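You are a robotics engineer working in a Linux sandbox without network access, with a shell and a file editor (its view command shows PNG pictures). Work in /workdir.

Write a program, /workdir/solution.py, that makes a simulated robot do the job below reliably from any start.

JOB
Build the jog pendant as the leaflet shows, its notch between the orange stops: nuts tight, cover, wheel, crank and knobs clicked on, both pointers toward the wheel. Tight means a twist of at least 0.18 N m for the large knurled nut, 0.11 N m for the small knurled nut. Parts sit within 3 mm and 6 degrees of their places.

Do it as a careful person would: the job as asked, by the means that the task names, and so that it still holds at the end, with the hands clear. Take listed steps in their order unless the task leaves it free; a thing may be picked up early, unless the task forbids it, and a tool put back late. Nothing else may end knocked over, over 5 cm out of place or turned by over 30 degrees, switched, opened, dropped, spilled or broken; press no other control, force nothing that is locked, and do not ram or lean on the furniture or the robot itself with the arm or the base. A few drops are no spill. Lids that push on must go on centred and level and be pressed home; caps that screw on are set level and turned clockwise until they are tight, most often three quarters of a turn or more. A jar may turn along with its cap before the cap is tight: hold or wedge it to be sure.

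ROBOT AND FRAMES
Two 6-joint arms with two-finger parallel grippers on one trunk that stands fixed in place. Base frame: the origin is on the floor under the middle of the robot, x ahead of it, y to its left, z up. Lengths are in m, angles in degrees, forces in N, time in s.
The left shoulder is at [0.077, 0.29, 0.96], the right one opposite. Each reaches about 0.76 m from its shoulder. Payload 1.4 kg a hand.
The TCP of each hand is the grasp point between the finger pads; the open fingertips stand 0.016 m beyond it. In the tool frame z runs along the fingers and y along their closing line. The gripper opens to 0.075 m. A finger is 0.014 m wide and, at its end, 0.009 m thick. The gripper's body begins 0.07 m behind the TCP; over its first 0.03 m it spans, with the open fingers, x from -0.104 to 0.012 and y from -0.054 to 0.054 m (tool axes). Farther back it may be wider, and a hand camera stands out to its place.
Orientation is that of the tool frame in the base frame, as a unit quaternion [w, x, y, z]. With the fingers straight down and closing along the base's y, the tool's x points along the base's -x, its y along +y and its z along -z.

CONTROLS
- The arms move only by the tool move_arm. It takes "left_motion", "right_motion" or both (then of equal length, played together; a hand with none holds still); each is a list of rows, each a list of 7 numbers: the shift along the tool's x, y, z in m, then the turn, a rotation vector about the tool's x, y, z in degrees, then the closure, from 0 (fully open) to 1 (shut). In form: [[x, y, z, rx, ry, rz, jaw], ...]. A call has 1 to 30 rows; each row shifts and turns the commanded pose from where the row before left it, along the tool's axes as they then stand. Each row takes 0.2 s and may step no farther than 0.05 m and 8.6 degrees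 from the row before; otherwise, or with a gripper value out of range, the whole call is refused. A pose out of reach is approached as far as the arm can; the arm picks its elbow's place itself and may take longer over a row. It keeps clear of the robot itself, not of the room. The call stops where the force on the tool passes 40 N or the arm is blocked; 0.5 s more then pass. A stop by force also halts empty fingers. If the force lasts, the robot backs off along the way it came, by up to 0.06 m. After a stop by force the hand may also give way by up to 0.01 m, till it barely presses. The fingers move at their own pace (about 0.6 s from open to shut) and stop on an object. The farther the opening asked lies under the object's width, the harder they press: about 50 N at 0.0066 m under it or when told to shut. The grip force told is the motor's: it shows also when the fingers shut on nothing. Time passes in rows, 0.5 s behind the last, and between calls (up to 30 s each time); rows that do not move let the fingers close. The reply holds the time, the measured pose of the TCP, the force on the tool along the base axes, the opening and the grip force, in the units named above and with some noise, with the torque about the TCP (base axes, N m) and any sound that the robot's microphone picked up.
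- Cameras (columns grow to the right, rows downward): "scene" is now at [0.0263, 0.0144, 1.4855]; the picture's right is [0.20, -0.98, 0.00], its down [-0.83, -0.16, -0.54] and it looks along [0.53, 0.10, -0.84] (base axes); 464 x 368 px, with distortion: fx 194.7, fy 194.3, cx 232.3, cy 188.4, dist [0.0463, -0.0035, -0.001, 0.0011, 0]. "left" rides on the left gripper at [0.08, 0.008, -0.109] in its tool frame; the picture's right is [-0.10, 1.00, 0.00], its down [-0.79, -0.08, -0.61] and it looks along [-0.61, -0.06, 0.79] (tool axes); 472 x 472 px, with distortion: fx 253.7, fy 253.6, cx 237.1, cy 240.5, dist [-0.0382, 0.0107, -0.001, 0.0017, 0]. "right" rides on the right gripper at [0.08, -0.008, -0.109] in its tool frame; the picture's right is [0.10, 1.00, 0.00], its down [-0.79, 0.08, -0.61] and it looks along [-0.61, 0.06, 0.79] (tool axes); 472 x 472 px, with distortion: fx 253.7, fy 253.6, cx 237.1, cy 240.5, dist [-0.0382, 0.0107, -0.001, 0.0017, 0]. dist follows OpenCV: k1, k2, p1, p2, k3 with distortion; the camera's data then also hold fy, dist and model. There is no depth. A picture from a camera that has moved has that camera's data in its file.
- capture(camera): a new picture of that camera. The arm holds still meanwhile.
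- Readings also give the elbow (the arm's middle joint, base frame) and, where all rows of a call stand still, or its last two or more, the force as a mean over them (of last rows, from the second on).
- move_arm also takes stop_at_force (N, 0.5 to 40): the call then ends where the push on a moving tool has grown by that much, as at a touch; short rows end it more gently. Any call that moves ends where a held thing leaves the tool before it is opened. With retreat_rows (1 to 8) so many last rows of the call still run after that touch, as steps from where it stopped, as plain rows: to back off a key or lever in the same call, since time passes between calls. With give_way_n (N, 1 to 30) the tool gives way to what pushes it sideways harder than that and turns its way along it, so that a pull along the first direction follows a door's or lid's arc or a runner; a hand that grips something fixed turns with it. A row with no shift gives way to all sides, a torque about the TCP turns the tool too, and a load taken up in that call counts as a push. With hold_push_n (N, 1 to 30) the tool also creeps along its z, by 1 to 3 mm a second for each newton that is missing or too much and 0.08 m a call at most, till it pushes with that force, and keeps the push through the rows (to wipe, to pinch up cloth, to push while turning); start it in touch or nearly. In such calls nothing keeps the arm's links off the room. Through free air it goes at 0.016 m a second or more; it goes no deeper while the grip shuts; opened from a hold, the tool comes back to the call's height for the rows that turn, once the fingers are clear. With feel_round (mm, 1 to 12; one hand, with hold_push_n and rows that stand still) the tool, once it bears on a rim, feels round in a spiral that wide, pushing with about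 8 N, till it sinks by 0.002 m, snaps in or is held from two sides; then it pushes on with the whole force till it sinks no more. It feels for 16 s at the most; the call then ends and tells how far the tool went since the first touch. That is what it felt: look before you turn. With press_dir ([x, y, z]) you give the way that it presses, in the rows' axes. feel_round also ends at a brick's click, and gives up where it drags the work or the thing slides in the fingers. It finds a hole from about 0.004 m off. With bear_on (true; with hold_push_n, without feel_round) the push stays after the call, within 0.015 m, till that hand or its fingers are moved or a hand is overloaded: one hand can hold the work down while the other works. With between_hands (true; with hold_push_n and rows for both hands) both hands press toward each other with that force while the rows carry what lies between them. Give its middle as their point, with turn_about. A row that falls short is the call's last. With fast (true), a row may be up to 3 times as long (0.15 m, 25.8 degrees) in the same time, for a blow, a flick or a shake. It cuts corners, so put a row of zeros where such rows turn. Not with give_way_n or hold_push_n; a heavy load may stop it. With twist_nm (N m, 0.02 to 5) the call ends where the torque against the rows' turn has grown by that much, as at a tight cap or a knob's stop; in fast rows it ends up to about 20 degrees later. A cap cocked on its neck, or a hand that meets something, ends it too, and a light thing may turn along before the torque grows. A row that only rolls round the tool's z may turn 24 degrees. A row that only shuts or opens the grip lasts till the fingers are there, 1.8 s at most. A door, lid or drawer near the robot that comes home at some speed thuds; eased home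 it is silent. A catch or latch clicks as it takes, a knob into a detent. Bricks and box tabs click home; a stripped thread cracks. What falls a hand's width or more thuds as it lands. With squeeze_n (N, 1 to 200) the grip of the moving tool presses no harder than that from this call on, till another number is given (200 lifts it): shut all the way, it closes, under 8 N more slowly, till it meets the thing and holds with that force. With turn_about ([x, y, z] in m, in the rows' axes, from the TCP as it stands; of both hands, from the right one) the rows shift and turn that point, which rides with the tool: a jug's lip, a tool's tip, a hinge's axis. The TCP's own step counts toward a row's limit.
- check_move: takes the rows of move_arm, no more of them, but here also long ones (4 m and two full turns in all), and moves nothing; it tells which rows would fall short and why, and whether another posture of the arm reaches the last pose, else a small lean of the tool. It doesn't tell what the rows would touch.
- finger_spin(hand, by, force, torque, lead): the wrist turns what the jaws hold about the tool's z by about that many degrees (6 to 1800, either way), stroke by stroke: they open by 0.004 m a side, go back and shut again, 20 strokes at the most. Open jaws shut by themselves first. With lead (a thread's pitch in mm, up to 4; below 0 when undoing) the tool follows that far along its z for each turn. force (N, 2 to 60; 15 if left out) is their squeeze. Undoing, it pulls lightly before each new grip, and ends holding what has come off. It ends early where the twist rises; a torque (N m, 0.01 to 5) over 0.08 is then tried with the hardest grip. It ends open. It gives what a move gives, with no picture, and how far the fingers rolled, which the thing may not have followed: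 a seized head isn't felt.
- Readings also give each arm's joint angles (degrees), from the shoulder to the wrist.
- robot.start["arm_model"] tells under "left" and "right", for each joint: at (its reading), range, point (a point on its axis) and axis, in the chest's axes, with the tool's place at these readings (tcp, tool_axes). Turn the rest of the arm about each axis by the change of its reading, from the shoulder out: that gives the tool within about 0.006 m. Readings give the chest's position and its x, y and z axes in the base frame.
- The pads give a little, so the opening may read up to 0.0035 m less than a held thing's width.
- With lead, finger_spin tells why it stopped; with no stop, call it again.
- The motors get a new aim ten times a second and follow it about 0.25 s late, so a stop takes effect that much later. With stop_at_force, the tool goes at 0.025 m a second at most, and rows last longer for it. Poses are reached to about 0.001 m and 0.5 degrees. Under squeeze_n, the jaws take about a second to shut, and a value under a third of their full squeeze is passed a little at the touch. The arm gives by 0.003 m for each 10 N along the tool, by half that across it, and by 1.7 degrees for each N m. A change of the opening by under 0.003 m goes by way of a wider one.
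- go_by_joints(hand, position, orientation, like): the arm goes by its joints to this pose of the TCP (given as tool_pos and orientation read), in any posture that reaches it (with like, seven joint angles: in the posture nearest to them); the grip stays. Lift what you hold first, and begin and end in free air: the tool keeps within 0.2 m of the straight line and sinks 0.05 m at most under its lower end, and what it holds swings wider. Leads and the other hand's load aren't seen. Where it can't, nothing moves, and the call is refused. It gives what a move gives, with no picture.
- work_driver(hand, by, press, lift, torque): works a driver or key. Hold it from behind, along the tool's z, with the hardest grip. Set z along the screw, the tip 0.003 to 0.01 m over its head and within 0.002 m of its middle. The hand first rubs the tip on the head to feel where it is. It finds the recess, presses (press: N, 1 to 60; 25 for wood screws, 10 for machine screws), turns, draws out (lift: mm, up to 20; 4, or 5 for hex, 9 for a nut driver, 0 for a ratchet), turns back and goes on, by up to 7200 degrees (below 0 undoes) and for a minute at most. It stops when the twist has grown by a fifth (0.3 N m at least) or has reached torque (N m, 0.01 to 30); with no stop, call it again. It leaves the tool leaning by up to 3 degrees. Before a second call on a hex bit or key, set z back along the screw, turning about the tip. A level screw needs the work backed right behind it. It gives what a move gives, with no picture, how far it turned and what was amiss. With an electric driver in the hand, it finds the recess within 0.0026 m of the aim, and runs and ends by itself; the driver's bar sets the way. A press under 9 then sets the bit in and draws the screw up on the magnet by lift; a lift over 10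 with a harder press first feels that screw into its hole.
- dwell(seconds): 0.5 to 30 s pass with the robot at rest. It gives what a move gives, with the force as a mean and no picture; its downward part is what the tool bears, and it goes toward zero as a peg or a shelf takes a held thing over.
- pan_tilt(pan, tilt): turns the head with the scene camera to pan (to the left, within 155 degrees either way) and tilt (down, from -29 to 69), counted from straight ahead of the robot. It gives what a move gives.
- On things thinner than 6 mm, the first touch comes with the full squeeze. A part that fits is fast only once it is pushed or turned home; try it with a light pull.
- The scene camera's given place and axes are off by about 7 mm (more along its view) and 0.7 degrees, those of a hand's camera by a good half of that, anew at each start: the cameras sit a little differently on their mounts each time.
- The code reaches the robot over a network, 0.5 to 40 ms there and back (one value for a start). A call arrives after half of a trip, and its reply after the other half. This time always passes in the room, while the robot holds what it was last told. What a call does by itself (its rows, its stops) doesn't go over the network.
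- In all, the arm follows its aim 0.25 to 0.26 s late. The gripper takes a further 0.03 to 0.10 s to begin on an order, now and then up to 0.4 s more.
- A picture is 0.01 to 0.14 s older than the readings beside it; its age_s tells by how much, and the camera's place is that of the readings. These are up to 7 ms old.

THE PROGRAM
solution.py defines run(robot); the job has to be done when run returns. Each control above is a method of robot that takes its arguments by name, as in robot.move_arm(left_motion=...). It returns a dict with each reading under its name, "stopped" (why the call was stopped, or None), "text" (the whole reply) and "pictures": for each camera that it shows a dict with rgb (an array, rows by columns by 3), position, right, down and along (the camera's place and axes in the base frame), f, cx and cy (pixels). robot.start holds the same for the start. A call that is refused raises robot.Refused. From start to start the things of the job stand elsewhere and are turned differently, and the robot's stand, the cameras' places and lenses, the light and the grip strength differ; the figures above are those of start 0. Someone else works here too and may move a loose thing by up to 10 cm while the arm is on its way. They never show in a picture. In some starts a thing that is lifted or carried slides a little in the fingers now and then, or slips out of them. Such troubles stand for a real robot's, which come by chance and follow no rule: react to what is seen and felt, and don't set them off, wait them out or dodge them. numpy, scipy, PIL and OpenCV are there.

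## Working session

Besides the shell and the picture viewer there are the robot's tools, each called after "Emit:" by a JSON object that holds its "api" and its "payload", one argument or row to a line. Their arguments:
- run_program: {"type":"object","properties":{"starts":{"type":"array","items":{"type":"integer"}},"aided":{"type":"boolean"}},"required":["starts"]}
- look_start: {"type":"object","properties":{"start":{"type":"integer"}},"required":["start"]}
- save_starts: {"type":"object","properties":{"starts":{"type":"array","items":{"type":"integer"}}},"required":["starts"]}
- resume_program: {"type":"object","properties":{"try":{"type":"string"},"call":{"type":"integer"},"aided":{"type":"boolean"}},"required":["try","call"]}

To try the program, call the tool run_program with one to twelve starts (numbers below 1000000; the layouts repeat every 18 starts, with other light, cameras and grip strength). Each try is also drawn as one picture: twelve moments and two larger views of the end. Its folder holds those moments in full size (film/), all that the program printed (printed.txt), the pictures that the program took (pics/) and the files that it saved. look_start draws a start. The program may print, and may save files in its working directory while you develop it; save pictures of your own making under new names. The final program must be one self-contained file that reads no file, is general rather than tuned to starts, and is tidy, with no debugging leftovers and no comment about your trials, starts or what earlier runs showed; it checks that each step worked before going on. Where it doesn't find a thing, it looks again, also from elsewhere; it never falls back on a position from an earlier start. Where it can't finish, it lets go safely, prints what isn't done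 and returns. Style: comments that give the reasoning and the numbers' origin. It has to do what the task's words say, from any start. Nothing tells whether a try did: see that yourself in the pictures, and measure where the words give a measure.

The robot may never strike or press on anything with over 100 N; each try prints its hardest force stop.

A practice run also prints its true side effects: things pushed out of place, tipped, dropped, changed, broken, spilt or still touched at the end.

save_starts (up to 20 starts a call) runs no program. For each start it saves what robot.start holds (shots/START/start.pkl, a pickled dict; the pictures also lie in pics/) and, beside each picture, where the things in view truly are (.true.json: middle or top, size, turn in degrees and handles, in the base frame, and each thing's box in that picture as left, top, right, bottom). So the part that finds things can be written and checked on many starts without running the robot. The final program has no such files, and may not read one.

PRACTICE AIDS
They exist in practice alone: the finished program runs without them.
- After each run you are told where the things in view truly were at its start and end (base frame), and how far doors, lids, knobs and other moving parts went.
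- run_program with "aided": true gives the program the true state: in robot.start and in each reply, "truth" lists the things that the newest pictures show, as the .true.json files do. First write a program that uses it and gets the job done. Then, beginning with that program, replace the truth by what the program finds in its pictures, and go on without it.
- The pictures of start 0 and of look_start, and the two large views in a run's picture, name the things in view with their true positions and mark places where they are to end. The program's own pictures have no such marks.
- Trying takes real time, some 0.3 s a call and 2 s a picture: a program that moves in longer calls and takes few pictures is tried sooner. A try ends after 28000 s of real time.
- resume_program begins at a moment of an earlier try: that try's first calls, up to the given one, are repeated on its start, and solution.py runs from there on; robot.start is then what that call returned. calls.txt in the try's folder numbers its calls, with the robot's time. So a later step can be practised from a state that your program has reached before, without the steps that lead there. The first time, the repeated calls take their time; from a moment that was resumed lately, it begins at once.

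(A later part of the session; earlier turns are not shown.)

```bash
cd /workdir; cat src/f_bench.py src/g_plan.py
```

```text
# ---------------------------------------------------------------------------
# The bench: what lies where, and moving over it.
# ---------------------------------------------------------------------------

EXTENT = (-220, -500), (350, 500)       # the part of the bench, round the cradle, that the arms can reach


class Bench:
    def __init__(self, robot):
        self.link = Link(robot)
        self.arms = [Arm(self.link, side) for side in ("left", "right")]
        self.cradle = Thing(CRADLE, pose())
        self.cradle.fixed = True
        self.things = [self.cradle]
        self.room = None        # a map of the distance from what is known to be free of walls and the leaflet
        self.mat = None         # the points of a grid at which the mat showed

    def bodies(self, *but):
        return [thing.body for thing in self.things if thing not in but]

    def loose(self, kind):
        return [thing for thing in self.things if thing.kind is kind and not thing.fixed]

    def missing(self):
        return [kind for kind in LOOSE_KINDS
                for _ in range(kind.count - sum(thing.kind is kind for thing in self.things))]

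    # --- Looking

    def look(self, arm):
        """A picture, with its camera's pose tied to the cradle where enough of that shows."""
        arm.drift = pose()
        view, tool, covariance = arm.view(), arm.tool(), arm.uncertainty()
        if arm.held:
            arm.held.T = tool @ arm.hold
        fixed = [thing for thing in self.things if thing.fixed]
        bodies, doubt = self.bodies(*fixed), np.sqrt(np.trace(covariance[:3, :3]))
        if len(view.edges([thing.body for thing in fixed], bodies)[0]) > 50:
            fit = locate([view], CRADLE.shape, [pose()], np.linalg.inv(covariance), 2 * doubt + 2, bodies, mean=pose(),
                         search=10 if len(arm.sightings) < 6 else 5, riders=[thing.body for thing in fixed[1:]])
            if fit.quality > 0.44:
                view.anchored = True
                if not arm.held and all(np.abs(q - arm.joints()).max() > 8 for q, _, _ in arm.sightings):
                    arm.learn(inv(tool) @ fit.T, fit.information)
                view.cam = inv(fit.T) @ view.cam
                arm.drift = inv(fit.T) @ tool @ inv(arm.tool())
            dbg("look", arm.side, fit=fit, off=gap(view.cam @ inv(arm.mount), tool), quiet=True)
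        dbg("look ", view=view, quiet=True)
        if arm.held:
            arm.held.T = arm.tool() @ arm.hold
        return view

    def vantage(self, arm, target, distance, turn=0.0, above=18.0):
        """A pose from which the camera sees the target that many degrees above the fingers, or None."""
        sight = rot(Y * above) @ unit(Z * TIP - arm.mount[:3, 3])
        for lean, share in itertools.product((0, 10, 20, 30, 40), (1, 0.5, 0)):
            R = hand_pose(Z, arm.bearing(target) + share * turn, lean)[:3, :3]
            tool = pose(target - R @ (distance * sight + arm.mount[:3, 3]), R)
            if self.overshoot(tool) < 0 and self.clearance(self.hand(arm, tool)) > 15 and arm.solve(tool) is not None:
                return tool
        return None

    def look_at(self, arm, target, distance, turns, above=18.0):
        views, last = [], None
        for turn in turns:
            tool = self.vantage(arm, target, distance, turn, above)
            if tool is not None and (last is None or np.linalg.norm(gap(tool, last)) > 10):
                self.travel(arm, tool)
                views.append(self.look(arm))
                last = tool
        return views

    def find_cradle(self):
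        """Make the cradle the origin. The hands start a good 0.2 m over the bench, and the head looks at it."""
        head = told_camera(self.link.state["pictures"]["scene"])
        for arm in self.arms:
            start = arm.tool()
            aim = apply(head, Z * (start[2, 3] - 220 - head[2, 3]) / head[2, 2])
            for x, y in ((-150, 0), (-270, 0), (-200, 130), (-200, -130), (-50, 0)):
                lookouts = [hand_pose((aim[0] + x - 2 * lean, aim[1] + y, start[2, 3]), 0, lean) for lean in (0, 15, 30)]
                for lookout in [T for T in lookouts if arm.solve(T) is not None][:1]:
                    self.clear_way(arm)
                    arm.move(lookout)
                    fit = find_cradle(arm.view())
                    dbg("cradle", fit.quality, fit.T[:3, 3], tilt_of(fit.T))
                    if fit.quality > 0.4:
                        seen = inv(arm.tool()) @ fit.T
                        for each in self.arms:
                            each.base = inv(pose(fit.T[:3, 3], yaw=yaw_of(fit.T)))
                        arm.learn(seen, fit.information)
                        return
        raise Trouble("the cradle was not found")

    def calibrate(self, arm):
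        """Learn the arm's errors from views of the cradle, and return these."""
        views, outward = [], 1 if arm.side == "left" else -1
        for x, distance, turn in ((0, 330, 0), (-20, 270, 0), (20, 260, -45), (0, 250, 45), (-30, 230, 90), (50, 230, 0)):
            tool = self.vantage(arm, X * x, distance, outward * turn)
            if tool is None:
                continue
            self.travel(arm, tool)
            if not views:
                arm.measure_mount()
            if not arm.sightings:
                fit = find_cradle(arm.view())
                if fit.quality < 0.4:
                    continue
                arm.learn(inv(arm.tool()) @ fit.T, fit.information)
            views.append(self.look(arm))
        if len(arm.sightings) < 3:
            raise Trouble(f"the {arm.side} hand's camera did not get a good sight of the cradle")
        return views

    def note_mat(self, views):
        """Where the mat shows, the bench is free of walls and the leaflet; so is the floor between it and the robot."""
        plan = Plan(views, *EXTENT)
        region, (x, y) = plan.mat_region(), np.moveaxis(plan.grid, -1, 0)
        self.mat = plan.grid[::6, ::6][region[::6, ::6]]
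        free = np.maximum.accumulate(region[::-1])[::-1]
        free |= (x < x[region].min()) & (y < self.arms[0].shoulder[1] + 90)
        self.room = cv2.distanceTransform(np.uint8(~free), cv2.DIST_L2, 5) * Plan.CELL

    def outside(self, points):
        """How far the points lie outside the free room, seen from above."""
        cells = np.clip((points[..., :2] - EXTENT[0]) / Plan.CELL, 0, np.array(self.room.shape) - 1).astype(int)
        return self.room[cells[..., 0], cells[..., 1]]

    def survey(self, shift=(0, 0), turn=0.0):
        """Look over the whole mat, each arm over its own side, and take stock."""
        views = []
        for arm, side in zip(self.arms, (1, -1)):
            if not arm.sightings or len(arm.sightings) < 3:
                views += self.calibrate(arm)
                self.note_mat(views)
            for x, y in ((150, 60), (-30, 90), (-30, 210), (150, 190), (140, 310), (-30, 320)):
                views += self.look_at(arm, vec(x + shift[0], side * y + shift[1], 0), 260, [turn - side * 15])
                if y > 150:
                    self.note_mat(views)
        self.take_stock(views, *EXTENT)

    def take_stock(self, views, low, high):
        """Forget the things that the views show to be gone, and add the missing ones that they show."""
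        for thing in [thing for thing in self.things if not thing.fixed and not any(a.held is thing for a in self.arms)]:
            bodies = self.bodies(thing)
            good = best_views(views, thing.kind, thing.T, bodies, 2, least=0.6)
            if good and locate(good, thing.kind.shape, [thing.T], PROPPED, 6, bodies).quality < 0.27:
                dbg("gone", thing.kind.name, thing.middle)
                self.things.remove(thing)
        if self.missing() and views:
            plan = Plan(views, low, high)
            # Things may overhang the mat's edge, but those on the leaflet beyond it are only drawings.
            plan.region = (self.outside(plan.grid) < 25) & (plan.grid[..., 0] > self.mat[:, 0].min() - 35)
            found = identify(plan, self.missing(), self.things)
            self.things += found
            dbg("found", *[f"{t.kind.name[-5:]} {t.quality:.2f}" for t in found], "| missing", *[k.name for k in self.missing()])

    # --- Keeping clear

    def hand(self, arm, tool):
        """Points on the gripper and on what it holds, were the tool there."""
        points = hand_points(round(arm.opening()))
        if arm.held:
            points = np.vstack([points, apply(arm.hold, arm.held.kind.skin)])
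        return apply(tool, points)

    def clearance(self, points, *but):
        """How far the points stay from the things, up to 30 mm."""
        least, low = 30.0, points[points[:, 2] < 130]
        for thing in self.things:
            if thing not in but and not any(arm.held is thing for arm in self.arms):
                local = (low - thing.T[:3, 3]) @ thing.T[:3, :3]
                local = local[((local > thing.kind.shape.low - least) & (local < thing.kind.shape.high + least)).all(axis=1)]
                if len(local):
                    least = min(least, thing.kind.shape.distance(local).min())
        return least

    def overshoot(self, tool):
        """How far the hand and wrist would stand out of the room they are allowed."""
        if self.room is None:
            return -1.0
        points = apply(tool, BULK)
        # The leaflet leans back and the wall is 85 mm from the mat; but the tray of the machine to the right,
        # which is 140 mm higher than the bench, begins within 30 mm.
        allowed = np.minimum(15 + 0.25 * points[:, 2], 60)
        right = points[:, 1] < self.mat[:, 1].min()
        allowed[right] = np.where(points[right, 2] < 165, 20, np.where(points[right, 0] < 50, 200, 20))
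        return (self.outside(points) - allowed).max()

    def clear_way(self, arm):
        """Park the other arm, high up before its shoulder."""
        for other in self.arms:
            if other is not arm:
                self.park(other)

    def park(self, arm):
        other_side = 0 if arm.side == "left" else -40
        rest = arm.base @ hand_pose(arm.pivots[0] + arm.errors[6:] + (170, other_side, 30))
        if np.linalg.norm(arm.tool()[:3, 3] - rest[:3, 3]) > 40:
            if arm.sightings:
                self.travel(arm, rest, alone=False)
            else:
                arm.move(rest)

    def raised(self, arm, tool, level):
        """The pose lifted till hand and load are at that level, and its joint angles."""
        return arm.within_reach(shifted(tool, Z * max(0.0, level - self.hand(arm, tool)[:, 2].min())))

    def travel(self, arm, goal, alone=True):
        """Up, over and down to the goal, no higher than needed: what slips out then falls least."""
        if alone:
            self.clear_way(arm)
        start = arm.tool()
        limit = max(0, self.overshoot(start), self.overshoot(goal)) + 5
        for level in (20, 35, 50, 70, 90, 120, 175):
            ends, q = zip(*[self.raised(arm, T, level) for T in (start, goal)])
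            way = [pose(ends[0][:3, 3] + t * (ends[1] - ends[0])[:3, 3], arm.model(q[0] + t * (q[1] - q[0]))[0][:3, :3])
                   for t in np.linspace(0, 1, int(np.linalg.norm(gap(*ends)) / 12) + 2)]
            if all(self.clearance(self.hand(arm, T)) > 12 and self.overshoot(T) < limit for T in way):
                break
        for T in [T for T, plain in zip(ends, (start, goal)) if np.linalg.norm(gap(T, plain)) > 1] + [goal]:
            arm.move(T, pace=28.0 if arm.held else 40.0)


# ---------------------------------------------------------------------------
# Choosing the arm and the grasp that take a thing from where it is to where it should go.
# ---------------------------------------------------------------------------

FINGERTIPS = np.array([(x, 0, TIP) for x in (-5.4, 5.4)])


class Errand:
    """An arm, its tool's pose in the thing's frame, the width gripped, the opening to come with, and the goal."""

    def __init__(self, cost, arm, grasp, width, opening, goal):
        self.cost, self.arm, self.grasp, self.width, self.opening, self.goal = cost, arm, grasp, width, opening, goal


def lowest_tip(tool, opening=0.0):
    return min(apply(tool, FINGERTIPS + Y * y)[:, 2].min() for y in (-opening / 2, opening / 2))


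def grasps(thing, lean):
    """The grasps with this lean against the thing's own upright: (cost, tool pose in its frame, width)."""
    for rank, (tips, width, yaws) in enumerate(thing.kind.grips):
        for yaw in yaws:
            grasp = hand_pose(vec(*tips) + 4 * Z, yaw, lean) @ pose(Z * (4 - TIP))      # about the pads' lower end
            if abs(lean) < 60:
                grasp = shifted(grasp, Z * max(0.0, tips[2] - lowest_tip(grasp)))
            under = 0.3 - lowest_tip(thing.T @ grasp, width + 8)
            if under < 3.5 and (thing.T @ grasp)[2, 2] < -0.5:
                yield 0.5 * bool(rank), shifted(grasp, thing.T[2, :3] * max(0.0, under)), width


class Planner:
    """Weighs up hand poses for one thing. A cost of 1 is a slight drawback, 10 a real risk."""

    def __init__(self, bench, thing):
        self.bench, self.thing, self.known = bench, thing, {}

    def room_for(self, tool, width, gaps):
        """The opening that leaves the most room on both sides of the fingers, and that room."""
        def room(gap):
            points = apply(tool, hand_points(round(width + 2 * gap)))
            return min(self.bench.clearance(points, self.thing), points[hand_points(0)[:, 2] < -20, 2].min() - 3)
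        shut = room(0) + 1
        return max((min(gap, room(gap), shut), min(width + 2 * gap, FULL_OPENING)) for gap in gaps)

    def effort(self, arm, tool, width, gaps, rise):
        """The cost of working at this pose and of rising from it, with the best opening; None if it can't be."""
        key = (arm.side, width, gaps, *np.round(tool[:3] * (20, 20, 20, 1)).ravel())
            self.known[key] = None
            q = arm.solve(tool) if abs(wrap(yaw_of(tool @ pose(yaw=180)) - arm.bearing(tool[:3, 3]))) < 135 else None
            if q is not None and arm.solve(shifted(tool, Z * rise), margin=1.0) is not None:
                room, opening = self.room_for(tool, width, gaps)
                overshoot = self.bench.overshoot(tool)
                if room > 0 and overshoot < 10:
                    cost = (q[5] / 100) ** 4 + (q[5] / 150) ** 2 + ((q[4] - 90) / 35) ** 2 + (max(0, 45 - q[2]) / 20) ** 2
                    cost += (max(0, max(gaps) - room) / 2.5) ** 2 + (max(0, overshoot + 5) / 5) ** 2
                    self.known[key] = cost, opening

    def best(self, goals, rise, stiffness):
        """The cheapest errand to one of the (cost, pose) goals, cheapest first. Leaning by stiffness degrees costs 1."""
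        best, upright = None, tilt_of(self.thing.T) < 45
        for lean in sorted(range(-30, 51, 10) if upright else range(-130, 131, 10), key=abs):
            base, picks = (lean / stiffness) ** 2 if upright else abs(lean) / 30, []
            if best and base >= best.cost:
                break
            for arm, (extra, grasp, width) in itertools.product(self.bench.arms, grasps(self.thing, lean)):
                effort = self.effort(arm, self.thing.T @ grasp, width, (3, 4.5, 7), 40)
                if effort:
                    picks.append(Errand(base + extra + effort[0], arm, grasp, width, effort[1], None))
            for pick in sorted(picks, key=lambda pick: pick.cost)[:12]:
                for cost, goal in goals:
                    if best and pick.cost + cost >= best.cost:
                        break
                    effort = self.effort(pick.arm, goal @ pick.grasp, pick.width, (2.5,), rise)
                    if effort and (not best or pick.cost + cost + effort[0] < best.cost):
                        best = Errand(pick.cost + cost + effort[0], pick.arm, pick.grasp, pick.width, pick.opening, goal)
        return best

    def onward(self, arm, goals):
        """The cheapest errand to one of the goals for the arm that already holds the thing."""
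        grasp, width, errands = inv(arm.hold), arm.opening() + 1, []
        for cost, goal in goals:
            effort = self.effort(arm, goal @ grasp, width, (4,), 30)
            if effort:
                errands.append(Errand(cost + effort[0], arm, grasp, width, effort[1], goal))
            if len(errands) > 20:
                break
        return min(errands, key=lambda errand: errand.cost, default=None)

    def free_places(self, fitter):
        """Places on the mat from which the arm called fitter can take the thing upright, as (cost, pose), best first."""
        kind, spots, goals = self.thing.kind, self.bench.mat, []
        on_mat_map = cKDTree(spots)
        far = np.linalg.norm(spots - fitter.shoulder[:2], axis=1)
        costs = np.maximum(0, np.maximum(far - 490, 290 - far)) / 15 + np.linalg.norm(spots - self.thing.T[:2, 3], axis=1) / 200
        others = cKDTree(np.vstack([apply(other.T, other.kind.skin)[:, :2]
                                    for other in self.bench.things if other is not self.thing]))
        inside = np.array([self.bench.clearance(np.array([[*spot, z] for z in (2, 8)]), self.thing) < 1 for spot in spots])
        for yaw in range(0, 360, 15 if kind.radius > 50 else 30):
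            corners = apply(pose(yaw=yaw), kind.shape.corners)
            outline = spots[:, None] + np.vstack([halo_of(corners, 0, 30)[:, :2] * share for share in (1, 0.5)])
            free = (others.query(outline)[0].min(axis=1) > (6 if kind.radius > 50 else 14)) & ~inside
            free &= (on_mat_map.query(outline)[0].max(axis=1) < 11) & (costs < 6)
            for k in sorted(np.flatnonzero(free), key=costs.__getitem__)[:12]:
                twist = max(0, abs(wrap(yaw - fitter.bearing(np.r_[spots[k], 0]))) - 95) / 5 + abs(wrap(yaw)) / 180
                goals.append((costs[k] + twist * (kind.turn == 360), pose(np.r_[spots[k], 0], yaw=yaw)))
        return sorted(goals, key=lambda goal: goal[0])

    def aside(self, fitter):
        return self.best(self.free_places(fitter), 30, 20)
```

```bash
cd /workdir; cat src/h_job.py
```

```text
# ---------------------------------------------------------------------------
# The job.
# ---------------------------------------------------------------------------

class Seat:
    """Where a part belongs: on which earlier part, at which place of that, and how it gets there.

    entries: heights above the seat at which it starts to go over or into something, the last the tight one.
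    stiffness: the lean of the hand that counts as a slight drawback.
    clicks: whether it has to be pressed home.
    thread: for a nut, how far it goes down from there by turning, and the twist it needs.
    """

    def __init__(self, name, kind, parent, at, entries, stiffness=15, clicks=False, thread=None):
        self.name, self.kind, self.parent, self.at = name, kind, parent, vec(*at)
        self.entries, self.stiffness, self.clicks, self.thread = entries, stiffness, clicks, thread


SEATS = [
    Seat("shell", SHELL, "cradle", (0, 0, 14.4), [8.6]),
    Seat("board", BOARD, "shell", (BOARD_X, 0, 7.4), [10.2]),
    Seat("near switch", SWITCH, "board", (SWITCH_XS[0] - BOARD_X, 0, BOARD_TOP), [4.5]),
    Seat("far switch", SWITCH, "board", (SWITCH_XS[1] - BOARD_X, 0, BOARD_TOP), [4.5]),
    Seat("encoder", ENCODER, "board", (ENCODER_X - BOARD_X, 0, BOARD_TOP), [4.5]),
    Seat("gland", GLAND, "shell", (-85.8, 0, 5.8), [12], 40),
    Seat("cover", COVER, "shell", (0, 0, 18.3), [36, 17], 8, clicks=True),
    Seat("ring", RING, "encoder", (0, 0, 21.4), [25, 15]),
    Seat("near nut", SMALL_NUT, "near switch", (0, 0, 29.5), [10.5], thread=(7.6, 0.11)),
    Seat("far nut", SMALL_NUT, "far switch", (0, 0, 29.5), [10.5], thread=(7.6, 0.11)),
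    Seat("large nut", LARGE_NUT, "encoder", (0, 0, 35.5), [10.5], thread=(8.1, 0.18)),
    Seat("wheel", WHEEL, "encoder", (0, 0, 37), [9], 10, clicks=True),
    Seat("near knob", KNOB, "near switch", (0, 0, 31), [9], 10, clicks=True),
    Seat("far knob", KNOB, "far switch", (0, 0, 31), [9], 10, clicks=True),
    Seat("crank", CRANK, "wheel", (0, -15, 5.7), [8], clicks=True),
]


class Job(Bench):
    def __init__(self, robot):
        super().__init__(robot)
        self.seated = {"cradle": self.cradle}
        self.heard = 0
        self.last_seen = {}     # for each kind, where one was lost sight of

    def place_of(self, seat):
        parent = self.seated[seat.parent]
        yaw = yaw_of(self.seated.get("shell", parent).T if parent.kind is not BOARD else parent.T)
        return pose(parent.T[:3, 3] + rot(Z * (yaw_of(parent.T) if parent.kind.turn == 360 else 0)) @ seat.at, yaw=yaw)

    # --- Finding a thing

    def refit(self, views, thing, prior, reach=3.0, mean=None):
        """Correct the thing's pose from the views; returns the quality of the fit."""
        fit = locate(views, thing.kind.shape, [thing.T], prior, reach, self.bodies(thing), mean=mean)
        if fit.quality > 0.25:
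            thing.T, thing.quality = fit.T, fit.quality
        return fit.quality

    def nearer_arm(self, point):
        return min(self.arms, key=lambda arm: np.linalg.norm(point - arm.shoulder))

    def inspect(self, thing, arm):
        """Look at the thing closely from two sides; tells whether it is still there."""
        views = self.look_at(arm, thing.middle, 205 + thing.kind.radius / 2, (-35, 35))
        if views:
            seen = examine(views[::-1], thing.kind, thing.T, self.bodies(thing), 9)
            dbg("inspect", thing.kind.name, seen.quality, gap(seen.T, thing.T), "tilt", tilt_of(seen.T), seen.middle, view=views[-1])
            if seen.quality > 0.36:
                thing.T, thing.quality = seen.T, seen.quality
                return True
        self.things.remove(thing)
        return False

    def search(self, kind, near):
        """Look again for a thing: round where it last was, then over the whole mat from changing places."""
        if near is not None:
            views = []
            for dx, dy in ((0, 0), (70, 60), (70, -60), (-70, 60), (-70, -60)):
                target = near * (1, 1, 0) + (dx, dy, 0)
                views += self.look_at(self.nearer_arm(target), target, 250, [dy / 3])
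                if len(views) in (1, 3, 5):
                    self.take_stock(views, near[:2] - 170, near[:2] + 170)
                    if kind not in self.missing():
                        return
        for shift, turn in (((0, 0), 25), ((40, 45), -25), ((-30, -40), 0)):
            if self.loose(kind):
                return
            self.survey(shift, turn)

    def fetch(self, kind):
        """A loose thing of the kind, freshly seen."""
        for _ in range(4):
            if not self.loose(kind) or kind in self.last_seen:
                self.search(kind, self.last_seen.pop(kind, None))
            if not self.loose(kind):
                break
            thing = min(self.loose(kind), key=lambda thing: np.linalg.norm(thing.middle))
            if self.inspect(thing, self.nearer_arm(thing.middle + Y * -40)):
                return thing
            self.search(kind, thing.middle)
        raise Trouble(f"the {kind.name} was not found")

    # --- Taking and leaving

    def descend(self, arm, measure, height, last, about=None):
        """Come down from a height over a goal to the last height, steering by pictures.

        measure() takes a picture and tells the nudge that leads to the goal. Friction leaves the arm a little off
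        its command at each stop, so each picture is heeded less than the one before; and while the hand is
        not in line at the last height, it bobs, which frees the joints.
        """
        for k in range(9):
            miss = measure() + np.r_[Z * height, 0, 0, 0]
            aside, askew = np.linalg.norm(miss[:2]), np.linalg.norm(miss[3:])
            dbg("  descend", height, miss)
            if height <= last and k > 0 and (aside < 0.7 + 0.12 * k and askew < 1 + 0.2 * k or k == 8):
                return miss
            miss *= max(0.4, 1 / (1 + 0.7 * k))
            lower = max(last, height - 5)
            if height > last:
                arm.creep(miss + np.r_[Z * (lower - height), 0, 0, 0], about=about)
            else:
                arm.creep(miss + np.r_[Z * 5, 0, 0, 0], -Z * 5, about=about)
            height = lower

    def ease_off(self, arm):
        """Take the load off the hand, which would else spring when it lets go."""
        arm.creep(gap(shifted(arm.tool(), -Z * 2), arm.aimed()))

    def pick(self, thing, errand):
        arm, kind = errand.arm, thing.kind
        flat = tilt_of(thing.T) < 3 and thing.T[2, 3] < 3.5
        arm.jaws(errand.opening, squeeze_n=200)

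        def measure(prior=spread(4, 4, 1.2, 0.5, 0.5, 4) if flat else spread(4, 4, 2, 2, 2, 3)):
            view = self.look(arm)
            mean = on_mat(kind, pose(thing.T[:3, 3], yaw=yaw_of(thing.T))) if flat else None
            quality = self.refit([view], thing, prior, 6, mean)
            dbg("hover", quality, thing.T[:3, 3], view=view, quiet=True)
            if quality < 0.25:
                raise Trouble(f"the {kind.name} is no longer where it was")
            return gap(thing.T @ errand.grasp, arm.tool())

        tips = lowest_tip(thing.T @ errand.grasp, errand.opening)
        hover = min(thing.corners[:, 2].max() - tips, 16) + 4
        self.travel(arm, shifted(thing.T @ errand.grasp, Z * (hover + 5)))
        self.descend(arm, measure, hover + 5, hover)
        # For a thin thing the tips go down onto the mat: 5 mm too far is a push of 2.5 N.
        if tips < 1:
            arm.creep(-Z * (hover + 5))
        else:
            arm.creep(-Z * (hover - 4))
            for _ in range(3):
                miss = measure()
                if abs(miss[2]) < 1.2:
                    break
                arm.creep(miss * (0.4, 0.4, 1, 0, 0, 0))
        miss = measure()
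        dbg("down", miss, "tips", lowest_tip(arm.tool()), arm.push())

        arm.jaws(0)
        dbg("grip", arm.opening(), errand.width)
        if not -4.5 < arm.opening() - errand.width < 2:
            arm.jaws(errand.opening)
            raise Trouble(f"the fingers did not get the {kind.name} properly")
        hold = inv(arm.tool()) @ thing.T
        arm.held, arm.hold = thing, shifted(hold, -Y * apply(hold, apply(errand.grasp, Z * TIP))[1])
        self.check_hold(arm, self.look(arm), fresh=True)
        arm.creep(Z * (10 + 5 * (tips < 1)))
        self.check_hold(arm, self.look(arm), fresh=True)

    def check_hold(self, arm, view, fresh=False):
        """See how the thing sits in the fingers now; it may slide in the pads' plane."""
        thing, tool = arm.held, view.cam @ inv(arm.mount)
        prior = spread(*((1.5, 0.4, 0.7, 1.5, 1.5, 3) if fresh else (1.5, 0.3, 1.5, 0.7, 4, 0.7)), axes=tool)
        bodies, members = self.bodies(thing), [(thing.kind.shape, pose())]
        if thing.kind.radius < 40:      # a small thing's size tells its distance worse than the pick did
            sight = unit(thing.middle - view.eye)
            prior[:3, :3] += 100 * np.outer(sight, sight)
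        fit = locate([view], thing.kind.shape, [thing.T], prior, 4, bodies)
        # The first sight is against the plain mat. Later ones are against clutter, and must be clearly better.
        stay = 0.0 if fresh or thing.kind.radius > 40 else fit_edges([view], members, thing.T, 1e4 * prior, bodies, 3).support
        dbg("hold", fit.support, stay, gap(inv(tool) @ fit.T, arm.hold), "open", arm.opening(), view=view)
        if fit.support > max(0.36, stay + 0.08):
            thing.T, arm.hold = fit.T, inv(tool) @ fit.T

    def release(self, arm, gap=2.5):
        thing = arm.held
        self.ease_off(arm)
        thing.T = arm.tool() @ arm.hold
        arm.jaws(arm.opening() + 2 * gap + 2)
        arm.held = None
        return thing

    def put_down(self, errand):
        arm = errand.arm
        self.travel(arm, shifted(errand.goal, Z * 10) @ inv(arm.hold))
        self.check_hold(arm, self.look(arm))
        arm.creep(-Z * 17)
        thing = self.release(arm, 4)
        thing.T = on_mat(thing.kind, thing.T)
        arm.creep(Z * 15)

    # --- Fitting

    def follow_assembly(self, view):
        """The parts have play in the cradle; see where they are now."""
        parts = [thing for thing in self.things if thing.fixed and thing is not self.cradle]
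        if parts and view.anchored:
            fit = fit_edges([view], [thing.body for thing in parts], pose(), spread(0.2, 0.2, 0.01, 0.01, 0.01, 0.1),
                            self.bodies(*parts), 3)
            for thing in parts:
                thing.T = fit.T @ thing.T

    def offset(self, arm, seat, turn):
        """Take a picture, and tell the nudge that would bring the held part to its seat."""
        view = self.look(arm)
        self.check_hold(arm, view)
        self.follow_assembly(view)
        dbg("offset", view.anchored, self.place_of(seat)[:3, 3], quiet=True)
        return gap(self.place_of(seat) @ pose(yaw=turn), arm.held.T)

    def sight_of(self, arm):
        """The direction in which the camera sees the held part."""
        return unit(arm.held.middle - apply(arm.tool(), arm.mount[:3, 3]))

    def is_home(self, arm, miss):
        """Whether the held part is in its seat. Of a small one a picture tells the direction well, the distance badly."""
        if arm.held.kind.radius > 40:
            return miss[2] > -1.5 and np.linalg.norm(miss[:2]) < 2
        sight = self.sight_of(arm)
        along = miss[:3] @ sight
        return along < 3.2 and np.linalg.norm(miss[:3] - along * sight) < 1.7

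    def press_home(self, arm, seat, measure):
        """The part stands on something with 3 N. Coax it into its seat; returns whether it went, and the miss."""
        heard, miss = self.heard, measure()
        dbg("standing", seat.name, miss, arm.push())
        if np.linalg.norm(miss[:2]) > 3.5:
            return False, miss
        # On a chamfer, a harder push that leans toward the seat slides it in. A part that is nearer to the
        # camera than it seems would look just the same, so the push leans that way as well.
        pressed = np.r_[6 * unit(miss[:2] + 0.6 * unit(self.sight_of(arm)[:2])), -14]
        arm.creep(pressed)
        miss = measure()
        dbg("shoved", seat.name, miss, arm.push())
        while seat.clicks and len(self.link.sounds) == heard and arm.push() < 32 and pressed[2] > -75 \
                and miss[2] > 2.5 - seat.entries[-1]:
            step = np.r_[-0.5 * pressed[:2], -10]
            arm.creep(step)
            pressed, miss = pressed + step, measure()
            dbg("pressed", seat.name, miss, arm.push())
        arm.creep(-pressed, pace=5)
        miss = measure()
        dbg("eased", seat.name, miss, arm.push())
        return len(self.link.sounds) > heard if seat.clicks else self.is_home(arm, miss), miss

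    def insert(self, seat, errand):
        """Take the held part to its seat and put it in, lifting it and aiming anew as long as it stands on the rim."""
        arm, turn = errand.arm, yaw_of(inv(self.place_of(seat)) @ errand.goal)
        entries, height = list(seat.entries), seat.entries[0] + 12

        def measure():
            return self.offset(arm, seat, turn)

        self.travel(arm, shifted(errand.goal, Z * height) @ inv(arm.hold))
        for _ in range(9):
            entry, floor = entries[0], entries[1] + 3 if entries[1:] else -7
            miss = self.descend(arm, measure, height, entry + 3, arm.hold)
            self.heard = len(self.link.sounds)
            arm.creep(-Z * (7 - miss[2]), pace=1)
            arm.creep(-Z * (entry - 4 - floor))
            if entries[1:]:
                miss = measure()
                dbg("passing", seat.name, miss, arm.push())
                if -miss[2] < entry - 3:
                    entries, height = entries[1:], floor
                    continue
            else:
                home, miss = self.press_home(arm, seat, measure)
                if home:
                    return turn
            if abs(miss[2] + entry) < 3.5 and arm.held.kind.radius < 40:
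                # It stands on the rim, which tells its distance from the camera.
                sight = self.sight_of(arm)
                arm.hold = shifted(arm.hold, 0.7 * (miss[2] + entry) / sight[2] * sight @ arm.tool()[:3, :3])
            height = entry + 8
            arm.creep(Z * (height - floor))
        raise Trouble(f"the {seat.name} does not go into its place")

    def two_views(self, arm, target):
        """A picture from where the hand is, and one from well round to the side."""
        first = self.look(arm)
        turn = wrap(yaw_of(arm.tool() @ pose(yaw=180)) - arm.bearing(target))
        return [first] + self.look_at(arm, target, 185, [turn - 70 if turn > 0 else turn + 70], above=12)

    def measure_seated(self, views, thing, place):
        """The thing's pose as the views show it near its place, as a miss, and how well they show it."""
        self.follow_assembly(views[-1])
        thing.T = place
        quality = self.refit(views[::-1], thing, spread(2, 2, 3, 4, 4, 4), 4)
        dbg("seated", thing.kind.name, quality, gap(thing.T, place), thing.T[:3, 3], [v.anchored for v in views], view=views[-1])
        return gap(thing.T, place), quality

    def confirm(self, seat, arm, turn):
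        """Let go, and see from two sides whether the part sits in its place."""
        thing = self.release(arm)
        arm.creep(Z * 15)
        views = self.two_views(arm, thing.middle)
        place = self.place_of(seat) @ pose(yaw=turn)
        miss, quality = self.measure_seated(views, thing, place)
        level = np.linalg.norm(miss[3:5]) < (12 if seat.thread else 5) and abs(miss[5]) < 5
        if not seat.clicks and not (quality > 0.25 and level and np.linalg.norm(miss[:2]) < 2 and miss[2] < 1.8):
            raise Trouble(f"the {seat.name} does not sit in its place")
        thing.T = pose(place[:3, 3] + 0.7 * miss[:3] * (1, 1, 0), yaw=yaw_of(thing.T))
        thing.fixed, self.seated[seat.name] = True, thing

    def mount(self, seat):
        for _ in range(4):
            thing = self.fetch(seat.kind)
            planner, place = Planner(self, thing), self.place_of(seat)
            goals = [(0, place @ pose(yaw=yaw)) for yaw in range(0, 360, seat.kind.turn or 15)]
            errand = planner.best(goals, seat.entries[0] + 12, seat.stiffness)
            if errand is None or errand.cost > 8:
                detour = planner.aside(self.nearer_arm(place[:3, 3]))
                if detour and (errand is None or detour.cost + 3 < errand.cost):
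                    dbg("relay", thing.kind.name, detour.arm.side, detour.cost, detour.goal[:3, 3], yaw_of(detour.goal))
                    self.pick(thing, detour)
                    self.put_down(detour)
                    continue
            if errand is None:
                break
            dbg("errand", seat.name, errand.arm.side, errand.cost, "yaw", yaw_of(thing.T @ errand.grasp @ pose(yaw=180)), "lean", 180 - tilt_of(errand.grasp), "open", errand.opening)
            self.pick(thing, errand)
            self.confirm(seat, errand.arm, self.insert(seat, errand))
            return
        raise Trouble(f"no arm can take the {seat.kind.name} to its place")

    # --- The nuts

    STROKE = 55.0       # each way; over more, the arm's errors would drag the pendant about

    def wrench(self, axis):
        """The arm, and the middle yaw of its strokes, that best turn a nut on this axis."""
        options = []
        for arm, middle in itertools.product(self.arms, (0, -15, 15, -30, 30)):
            joints = [arm.solve(hand_pose(axis + Z * TIP, middle + self.STROKE * k / 2)) for k in range(-2, 3)]
            if all(q is not None for q in joints):
                options.append((abs(middle) / 15 + max(0, 45 - min(q[2] for q in joints)) / 5, arm.side, arm, middle))
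        if not options:
            raise Trouble("no arm can turn the nut")
        return min(options, key=lambda option: option[:2])[2:]

    def tighten(self, seat):
        """Run the nut down its thread by strokes of the wrist, and pull it tight."""
        nut, (travel, need) = self.seated[seat.name], seat.thread
        arm, middle = self.wrench(self.place_of(seat)[:3, 3])
        first, span, squeeze = middle + self.STROKE, 2 * nut.kind.radius + 10, 15

        def grip(yaw, sink=0.0):
            # The tips keep 3.5 mm above the face that the nut comes down on; it sinks between them.
            return hand_pose(self.place_of(seat)[:3, 3] + Z * (TIP + 3.5 - travel - sink), yaw)

        def measure():
            self.follow_assembly(self.look(arm))
            return gap(grip(first), arm.tool())

        arm.jaws(span, squeeze_n=200)
        self.travel(arm, shifted(grip(first), Z * 27))
        self.descend(arm, measure, 27, 17)
        arm.creep(-Z * 17)
        nut.fixed = False       # it moves now, and must not mislead the look at the assembly
        for stroke in range(50):
            miss = measure()
            arm.jaws(0, squeeze_n=squeeze)
            if abs(arm.opening() - (span - 10)) > 3:
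                raise Trouble(f"the fingers did not get the {seat.name}")
            # A push of 2 N keeps the pendant down in its cradle.
            yaws = np.linspace(first, middle - self.STROKE, 14) if squeeze == 15 else first - np.arange(0, 15, 2)
            stopped = arm.trace([grip(yaw, 4) for yaw in yaws], twist_nm=0.13 if squeeze == 15 else 0.6)
            twist, yaw = arm.twist(), yaw_of(arm.aimed() @ pose(yaw=180))
            dbg("stroke", stroke, squeeze, miss[:3], "twist", twist, first - yaw, vec(*arm.read("contact_force")), arm.opening(), stopped and stopped[:60])
            arm.trace([grip(yaw)])
            arm.jaws(span, squeeze_n=200)
            if squeeze > 15 and twist > need + 0.12:
                break
            # The pads slip at about 0.011 N m for each newton of squeeze, which keeps the thread from harm.
            snug = stopped or twist > 0.15
            squeeze = min(max(squeeze + 6, need / 0.011 + 12), 50) if snug else 15
            arm.trace([grip(back) for back in np.linspace(yaw, first, int((first - yaw) / 16) + 2)[1:]], fast=True)
        else:
            raise Trouble(f"the {seat.name} does not get tight")
        arm.creep(Z * 22)
        place = shifted(self.place_of(seat), -Z * travel)
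        miss, quality = self.measure_seated(self.two_views(arm, place[:3, 3]), nut, place)
        nut.T, nut.fixed = place, True

    # --- The whole

    def let_go(self):
        """After a mishap: set down what a hand still holds, and note what it has lost."""
        for arm in self.arms:
            thing = arm.held
            if thing and arm.grips():
                self.ease_off(arm)
                arm.creep(Z * 25)
                planner = Planner(self, thing)
                errand = planner.onward(arm, planner.free_places(self.arms[0])) or planner.onward(arm, planner.free_places(arm))
                if errand:
                    self.put_down(errand)
                    continue
            if thing:
                thing.T, arm.held = arm.tool() @ arm.hold, None
                self.things.remove(thing)
                self.last_seen[thing.kind] = thing.middle
            arm.jaws(max(arm.span, min(arm.opening() + 8, FULL_OPENING)), squeeze_n=200)

    def attempt(self, step, *arguments):
        """Do the step, starting it afresh after each mishap."""
        for left in range(5, -1, -1):
            try:
                return step(*arguments)
            except Trouble as trouble:
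                dbg("TROUBLE", trouble)
                if not left:
                    raise
                self.let_go()

    def build(self):
        self.find_cradle()
        self.survey()
        for seat in SEATS:
            self.attempt(self.mount, seat)
            if seat.thread:
                self.attempt(self.tighten, seat)
            checkpoint(self, seat.name)
```

```bash
cd /workdir; cat src/z_dev.py t_job.py ev lg rd.py show.py sub.py dev.py; ls; ls runs
```

```text
# ======================= DEV ONLY =======================
import pickle as _pickle, time as _time, traceback as _tb
class _Rec:
    def __init__(s,robot):
        s._r=robot; s.start=robot.start; s.Refused=robot.Refused; s.log=[('start',{},s._strip(robot.start))]; s.n=0; s.npic=0; s.truth={}
    def _strip(s,r):
        r=dict(r)
        if 'pictures' in r: r['pictures']={c:{k:v for k,v in p.items() if k!='rgb'} for c,p in r['pictures'].items()}
        return r
    def __getattr__(s,name):
        def f(**k):
            r=getattr(s._r,name)(**k); s.log.append((name,k,s._strip(r))); s.n+=1
            if name=='capture': s.npic+=1; r['pictures'][k['camera']]['index']=s.npic
            if 'time_s' in r: s.t=r['time_s']
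            extra=[l for l in r.get('text','').split('\n') if not l.startswith(('time_s','left_','right_','chest','head','left joints','right joints','stops so far')) and l.strip()]
            if extra and name!='capture': dbg('  >>',name,*extra,quiet=True)
            return r
        return f
    t=0
REC=None; MARKS=[]; LINES=[]; VIEWS={}
_view_init=View.__init__
def _vi(s,picture,cam,gripper):
    _view_init(s,picture,cam,gripper); s.index=picture.get('index')
View.__init__=_vi
def _fmt(a):
    if isinstance(a,(float,np.floating)): return '%.2f'%a
    if isinstance(a,np.ndarray): return '['+' '.join('%.1f'%x for x in a.ravel())+']'
    return str(a)
def dbg(*a,quiet=False,view=None,show=(),fit=None,**k):
    line=' '.join(_fmt(x) for x in a)+''.join(f' {n}={_fmt(x)}' for n,x in k.items())
    if fit is not None: line+=' q=%.2f n=%d'%(fit.quality,fit.count)
    if view is not None:
        line+=f' #{view.index}'
        VIEWS[view.index]=dict(cam=view.cam,gripper=[T for _,T in view.gripper],things=[(t.kind.name,t.T.copy()) for t in BENCH[0].things] if BENCH else [])
    if REC is not None: line='%4d %4.0fs '%(REC.n+N0,REC.t)+line
    LINES.append(line)
    if not quiet and LOUD: print(line)
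BENCH=[]; N0=0; LOUD=False
def _kind(name): return [k for k in LOOSE_KINDS+[CRADLE] if k.name==name][0]
def _state(b):
    ix=lambda t:None if t is None else b.things.index(t)
    return dict(n=REC.n+N0,things=[{**t.__dict__,'kind':t.kind.name} for t in b.things],
        arms=[{**{k:v for k,v in a.__dict__.items() if k!='link'},'held':ix(a.held)} for a in b.arms],
        bench={k:v for k,v in b.__dict__.items() if k not in('link','arms','things','cradle','seated')},seated={k:ix(t) for k,t in getattr(b,'seated',{}).items()},state={k:v for k,v in b.link.state.items() if k not in('pictures','truth')})
CHECK={}
def checkpoint(b,name):
    CHECK[name]=_pickle.loads(_pickle.dumps(_state(b))); dbg('CHECKPOINT',name)
def restore(cls,robot,st):
    global N0
    N0=st['n']; b=cls.__new__(cls); b.link=Link(robot); b.link.state={**st['state'],**b.link.state}; b.__dict__.update(st['bench']); b.things=[]
    for d in st['things']:
        t=Thing(_kind(d['kind']),d['T']); t.__dict__.update({**d,'kind':t.kind}); b.things.append(t)
    b.cradle=b.things[0]; b.arms=[]; b.seated={k:b.things[i] for k,i in st['seated'].items()}
    for d in st['arms']:
        a=Arm.__new__(Arm); a.__dict__.update(d); a.link=b.link; a.held=None if d['held'] is None else b.things[d['held']]; b.arms.append(a)
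    BENCH[:]=[b]; return b
def dev_run(robot,main):
    global REC
    REC=_Rec(robot); np.set_printoptions(precision=2,suppress=True,linewidth=200); t0=_time.time(); c0=_time.process_time()
    try: main(REC)
    except Exception: LINES.append(_tb.format_exc()); print(_tb.format_exc().strip().split("\n")[-1][:200])
    _pickle.dump(dict(n0=N0,log=REC.log,marks=MARKS,views=VIEWS,check=CHECK),open('rec.pkl','wb')); open('log.txt','w').write('\n'.join(LINES)+'\n')
    print('real %.0f cpu %.0f'%(_time.time()-t0,_time.process_time()-c0))
def main(robot):
    b=Job(robot); BENCH[:]=[b]
    b.build()
    for arm in b.arms: b.park(arm)
def run(robot): dev_run(robot,main)
#!/bin/bash
# ev run [from to] : key events
d=$(ls -d /workdir/runs/$1 | tail -1)
awk -v a=${2:-0} -v b=${3:-99999} '($1+0>=a && $1+0<=b)' $d/log.txt | grep -E "${P:-errand|relay|TROUBLE|>>|seated|found|gone|flip}" | grep -v "stops so far: [0-9]*, the hardest at [0-9]* N$" | sed 's/   */ /g; s/^ //; s/-0\.0\([] ]\)/0\1/g; s/\([ []\)0\.0\([] ]\)/\10\2/g; s/>> move_arm //; s/\[True, True\]//; s/; the commanded pose.*//; s/(the readings are.*//; s/\.00 / /g; s/ [0-9]*s / /' | cut -c1-${W:-120}
#!/bin/bash
# lg run [from] [to] [exclude]
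d=$(ls -d /workdir/runs/$1 | tail -1)
awk -v a=${2:-0} -v b=${3:-99999} '($1+0>=a && $1+0<=b)' $d/log.txt | grep -v "look \|parent \|CHECKP\|mount \|stops so far: [0-9]*, the hardest at [0-9]* N$" | grep -v "${4:-NOTHING}" | sed 's/   */ /g; s/^ //; s/-0\.0 /0 /g; s/ 0\.0 / 0 /g; s/\[0\.0 /[0 /g' | cut -c1-${W:-190}
from dev import *
import sys
run=sorted(r.split('/')[-1] for r in glob.glob(f'/workdir/runs/{sys.argv[1]}'))[-1]
R=load_rec(run); a,b=int(sys.argv[2]),int(sys.argv[3]); n0=R.get('n0',0)
for i,l in enumerate(R['log']):
    if a<=i+n0<=b and l[0]!='capture' and i:
        r=l[2]; h='right' if 'right_motion' in l[1] or l[1].get('hand')=='right' else 'left'; rows=np.array(l[1].get(h+'_motion',[[0]*7]))
        o={k:(np.round(v,2).tolist() if not isinstance(v,str) else v) for k,v in l[1].items() if 'motion' not in k}
        print(i+n0,r['time_s'],l[0][:6],len(rows),(rows[:,:3].sum(0)*1000).round(1),rows[:,3:6].sum(0).round(0),o,'pos',np.round(np.array(r[h+'_tool_pos'])*1000,1),'F',r[h+'_contact_force'],'T',r[h+'_wrist_torque'],'op',r[h+'_opening'],r['stopped'] or '')
from dev import *
import sys
# show.py run mode ids..   mode: f full, c crop x3 near fingers, m medium; append n = no edges
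run,mode=sys.argv[1:3]; ids=[int(x) for x in sys.argv[3:]]
run=sorted(_r.split('/')[-1] for _r in glob.glob(f'/workdir/runs/{run}'))[-1]
o=dict(f=dict(cols=3),s=dict(cols=4,scale=.75),c=dict(cols=3,crop=(155,130,320,290),scale=3),m=dict(cols=2,crop=(95,40,380,300),scale=2.4),t=dict(cols=4,crop=(175,150,300,275),scale=3))[mode[0]]
show(run,ids,edges='n' not in mode,**o)
def sub(p,a,b,n=1):
    p='/workdir/src/'+p; s=open(p).read(); assert s.count(a)>=1,(p,a); open(p,'w').write(s.replace(a,b))
def between(p,a,b,new):
    p='/workdir/src/'+p; s=open(p).read(); i=s.index(a); j=s.index(b,i) if b else len(s); open(p,'w').write(s[:i]+new+s[j:])
from rec import *
from sheet import sheet,gam
import glob as _g
for f in sorted(_g.glob('/workdir/src/[a-y]*_*.py')): exec(open(f).read())
NAMES={'back shell':SHELL,'circuit board':BOARD,'rotary switch':SWITCH,'round encoder':ENCODER,'cable gland':GLAND,'front cover':COVER,'scale ring':RING,'small knurled nut':SMALL_NUT,'large knurled nut':LARGE_NUT,'hand wheel':WHEEL,'selector knob':KNOB,'crank handle':CRANK,'board rest':REST,'ring peg':PEG,'crank block':BLOCK,'assembly cradle':CRADLE}
def truth_T(t,C=np.eye(4)):
    k=NAMES[t['name']]; T=pose(np.array(t['centre'])*1000,yaw=t['yaw']+90)
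    c=k.shape.corners; T=T@pose(-(c.min(0)*[1,1,0]+c.max(0))/2)
    return inv(C)@T
def draw(v,items,scale=2,g=0.6,bodies=()):
    im=cv2.resize(gam(v.rgb,g),None,fx=scale,fy=scale,interpolation=cv2.INTER_CUBIC)
    for it in items:
        _,uv,_=v.edges([it[:2]],bodies)
        for u in uv: cv2.circle(im,tuple(np.round(((u+.5)*scale-.5)*8).astype(int)),5,it[2] if len(it)>2 else (255,0,255),-1,cv2.LINE_AA,3)
    return im[::-1,::-1]
def mkview(R,m,C):
    p=R['pic'](m[1]); v=View(p,inv(C)@m[2],[(s,inv(m[3])@T) for s,T in fingers_at(m[4])+[(PALM,pose())]]); v.rgb=p['rgb']; v.hand=m[5]; return v
def dbg(*a,**k): pass
KN={k.name:k for k in LOOSE_KINDS+[CRADLE]}
def getview(R,i):
    d=R['views'][i]; p=R['pic'](i); v=View(p,d['cam'],list(zip([FINGERS[-1],FINGERS[1],PALM],d['gripper']))); v.rgb=p['rgb']; v.index=i
    v.things=[(KN[n].shape,T) for n,T in d['things']]; v.named=d['things']; return v
def show(run,ids,cols=3,crop=None,scale=1,edges=True,g=0.6):
    R=load_rec(run) if isinstance(run,str) else run; ims=[]
    for i in ids:
        if i in R['views']:
            v=getview(R,i); im=cv2.resize(gam(v.rgb,g),None,fx=scale,fy=scale,interpolation=cv2.INTER_CUBIC)
            for k,it in enumerate(v.things if edges else []):
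                _,uv,_=v.edges([it],v.things[:k]+v.things[k+1:])
                for u in uv: cv2.circle(im,tuple(np.round(((u+.5)*scale-.5)*8).astype(int)),4,(255,0,255) if k else (0,200,255),-1,cv2.LINE_AA,3)
        else: im=cv2.resize(gam(R['pic'](i)['rgb'],g),None,fx=scale,fy=scale,interpolation=cv2.INTER_CUBIC)
        if crop: im=im[int(crop[1]*scale):int(crop[3]*scale),int(crop[0]*scale):int(crop[2]*scale)]
        im=np.ascontiguousarray(im[::-1,::-1]); cv2.putText(im,str(i),(4,16),0,.55,(255,255,0),2); ims.append(im)
    sheet(ims,min(cols,len(ims)))
__pycache__
_state.py
build.sh
colours.pkl
cradle_fit.pkl
dev.py
ev
layouts.py
leaf.py
lg
lib0.py
m_board.py
m_board2.py
m_cradle.py
m_cradle2.py
m_cradle3.py
m_cradle4.py
m_finger.py
m_right.py
m_shell.py
m_shell2.py
m_small.py
meas.py
mounts.pkl
mounts2.pkl
parts_data.py
pics
rd.py
rec.py
resume.py
runs
sheet.py
shots
show.py
solution.py
src
start0
sub.py
t.py
t_arm.py
t_arm2.py
t_bias.py
t_collect.py
t_dither.py
t_find.py
t_job.py
t_lag.py
t_model.py
t_nut.py
t_ortho.py
t_survey.py
t_tb.py
t_tune.py
v
vis0.py
002_start1
003_start0
004_start0
005_start0
006_start1
007_start0
007_start10
007_start5
008_start0
008_start10
008_start5
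009_start5
010_start0
010_start4
011_start0
011_start11
011_start17
011_start2
011_start6
011_start9
012_start0
012_start14
012_start7
013_start1
013_start5
013_start7
014_start5
015_start1
015_start13
015_start5
016_start1
016_start5
017_start1
017_start13
017_start5
018_start5
019_start13
019_start16
019_start3
019_start5
020_start13
021_start13
022_start1
022_start13
022_start16
022_start3
022_start5
```

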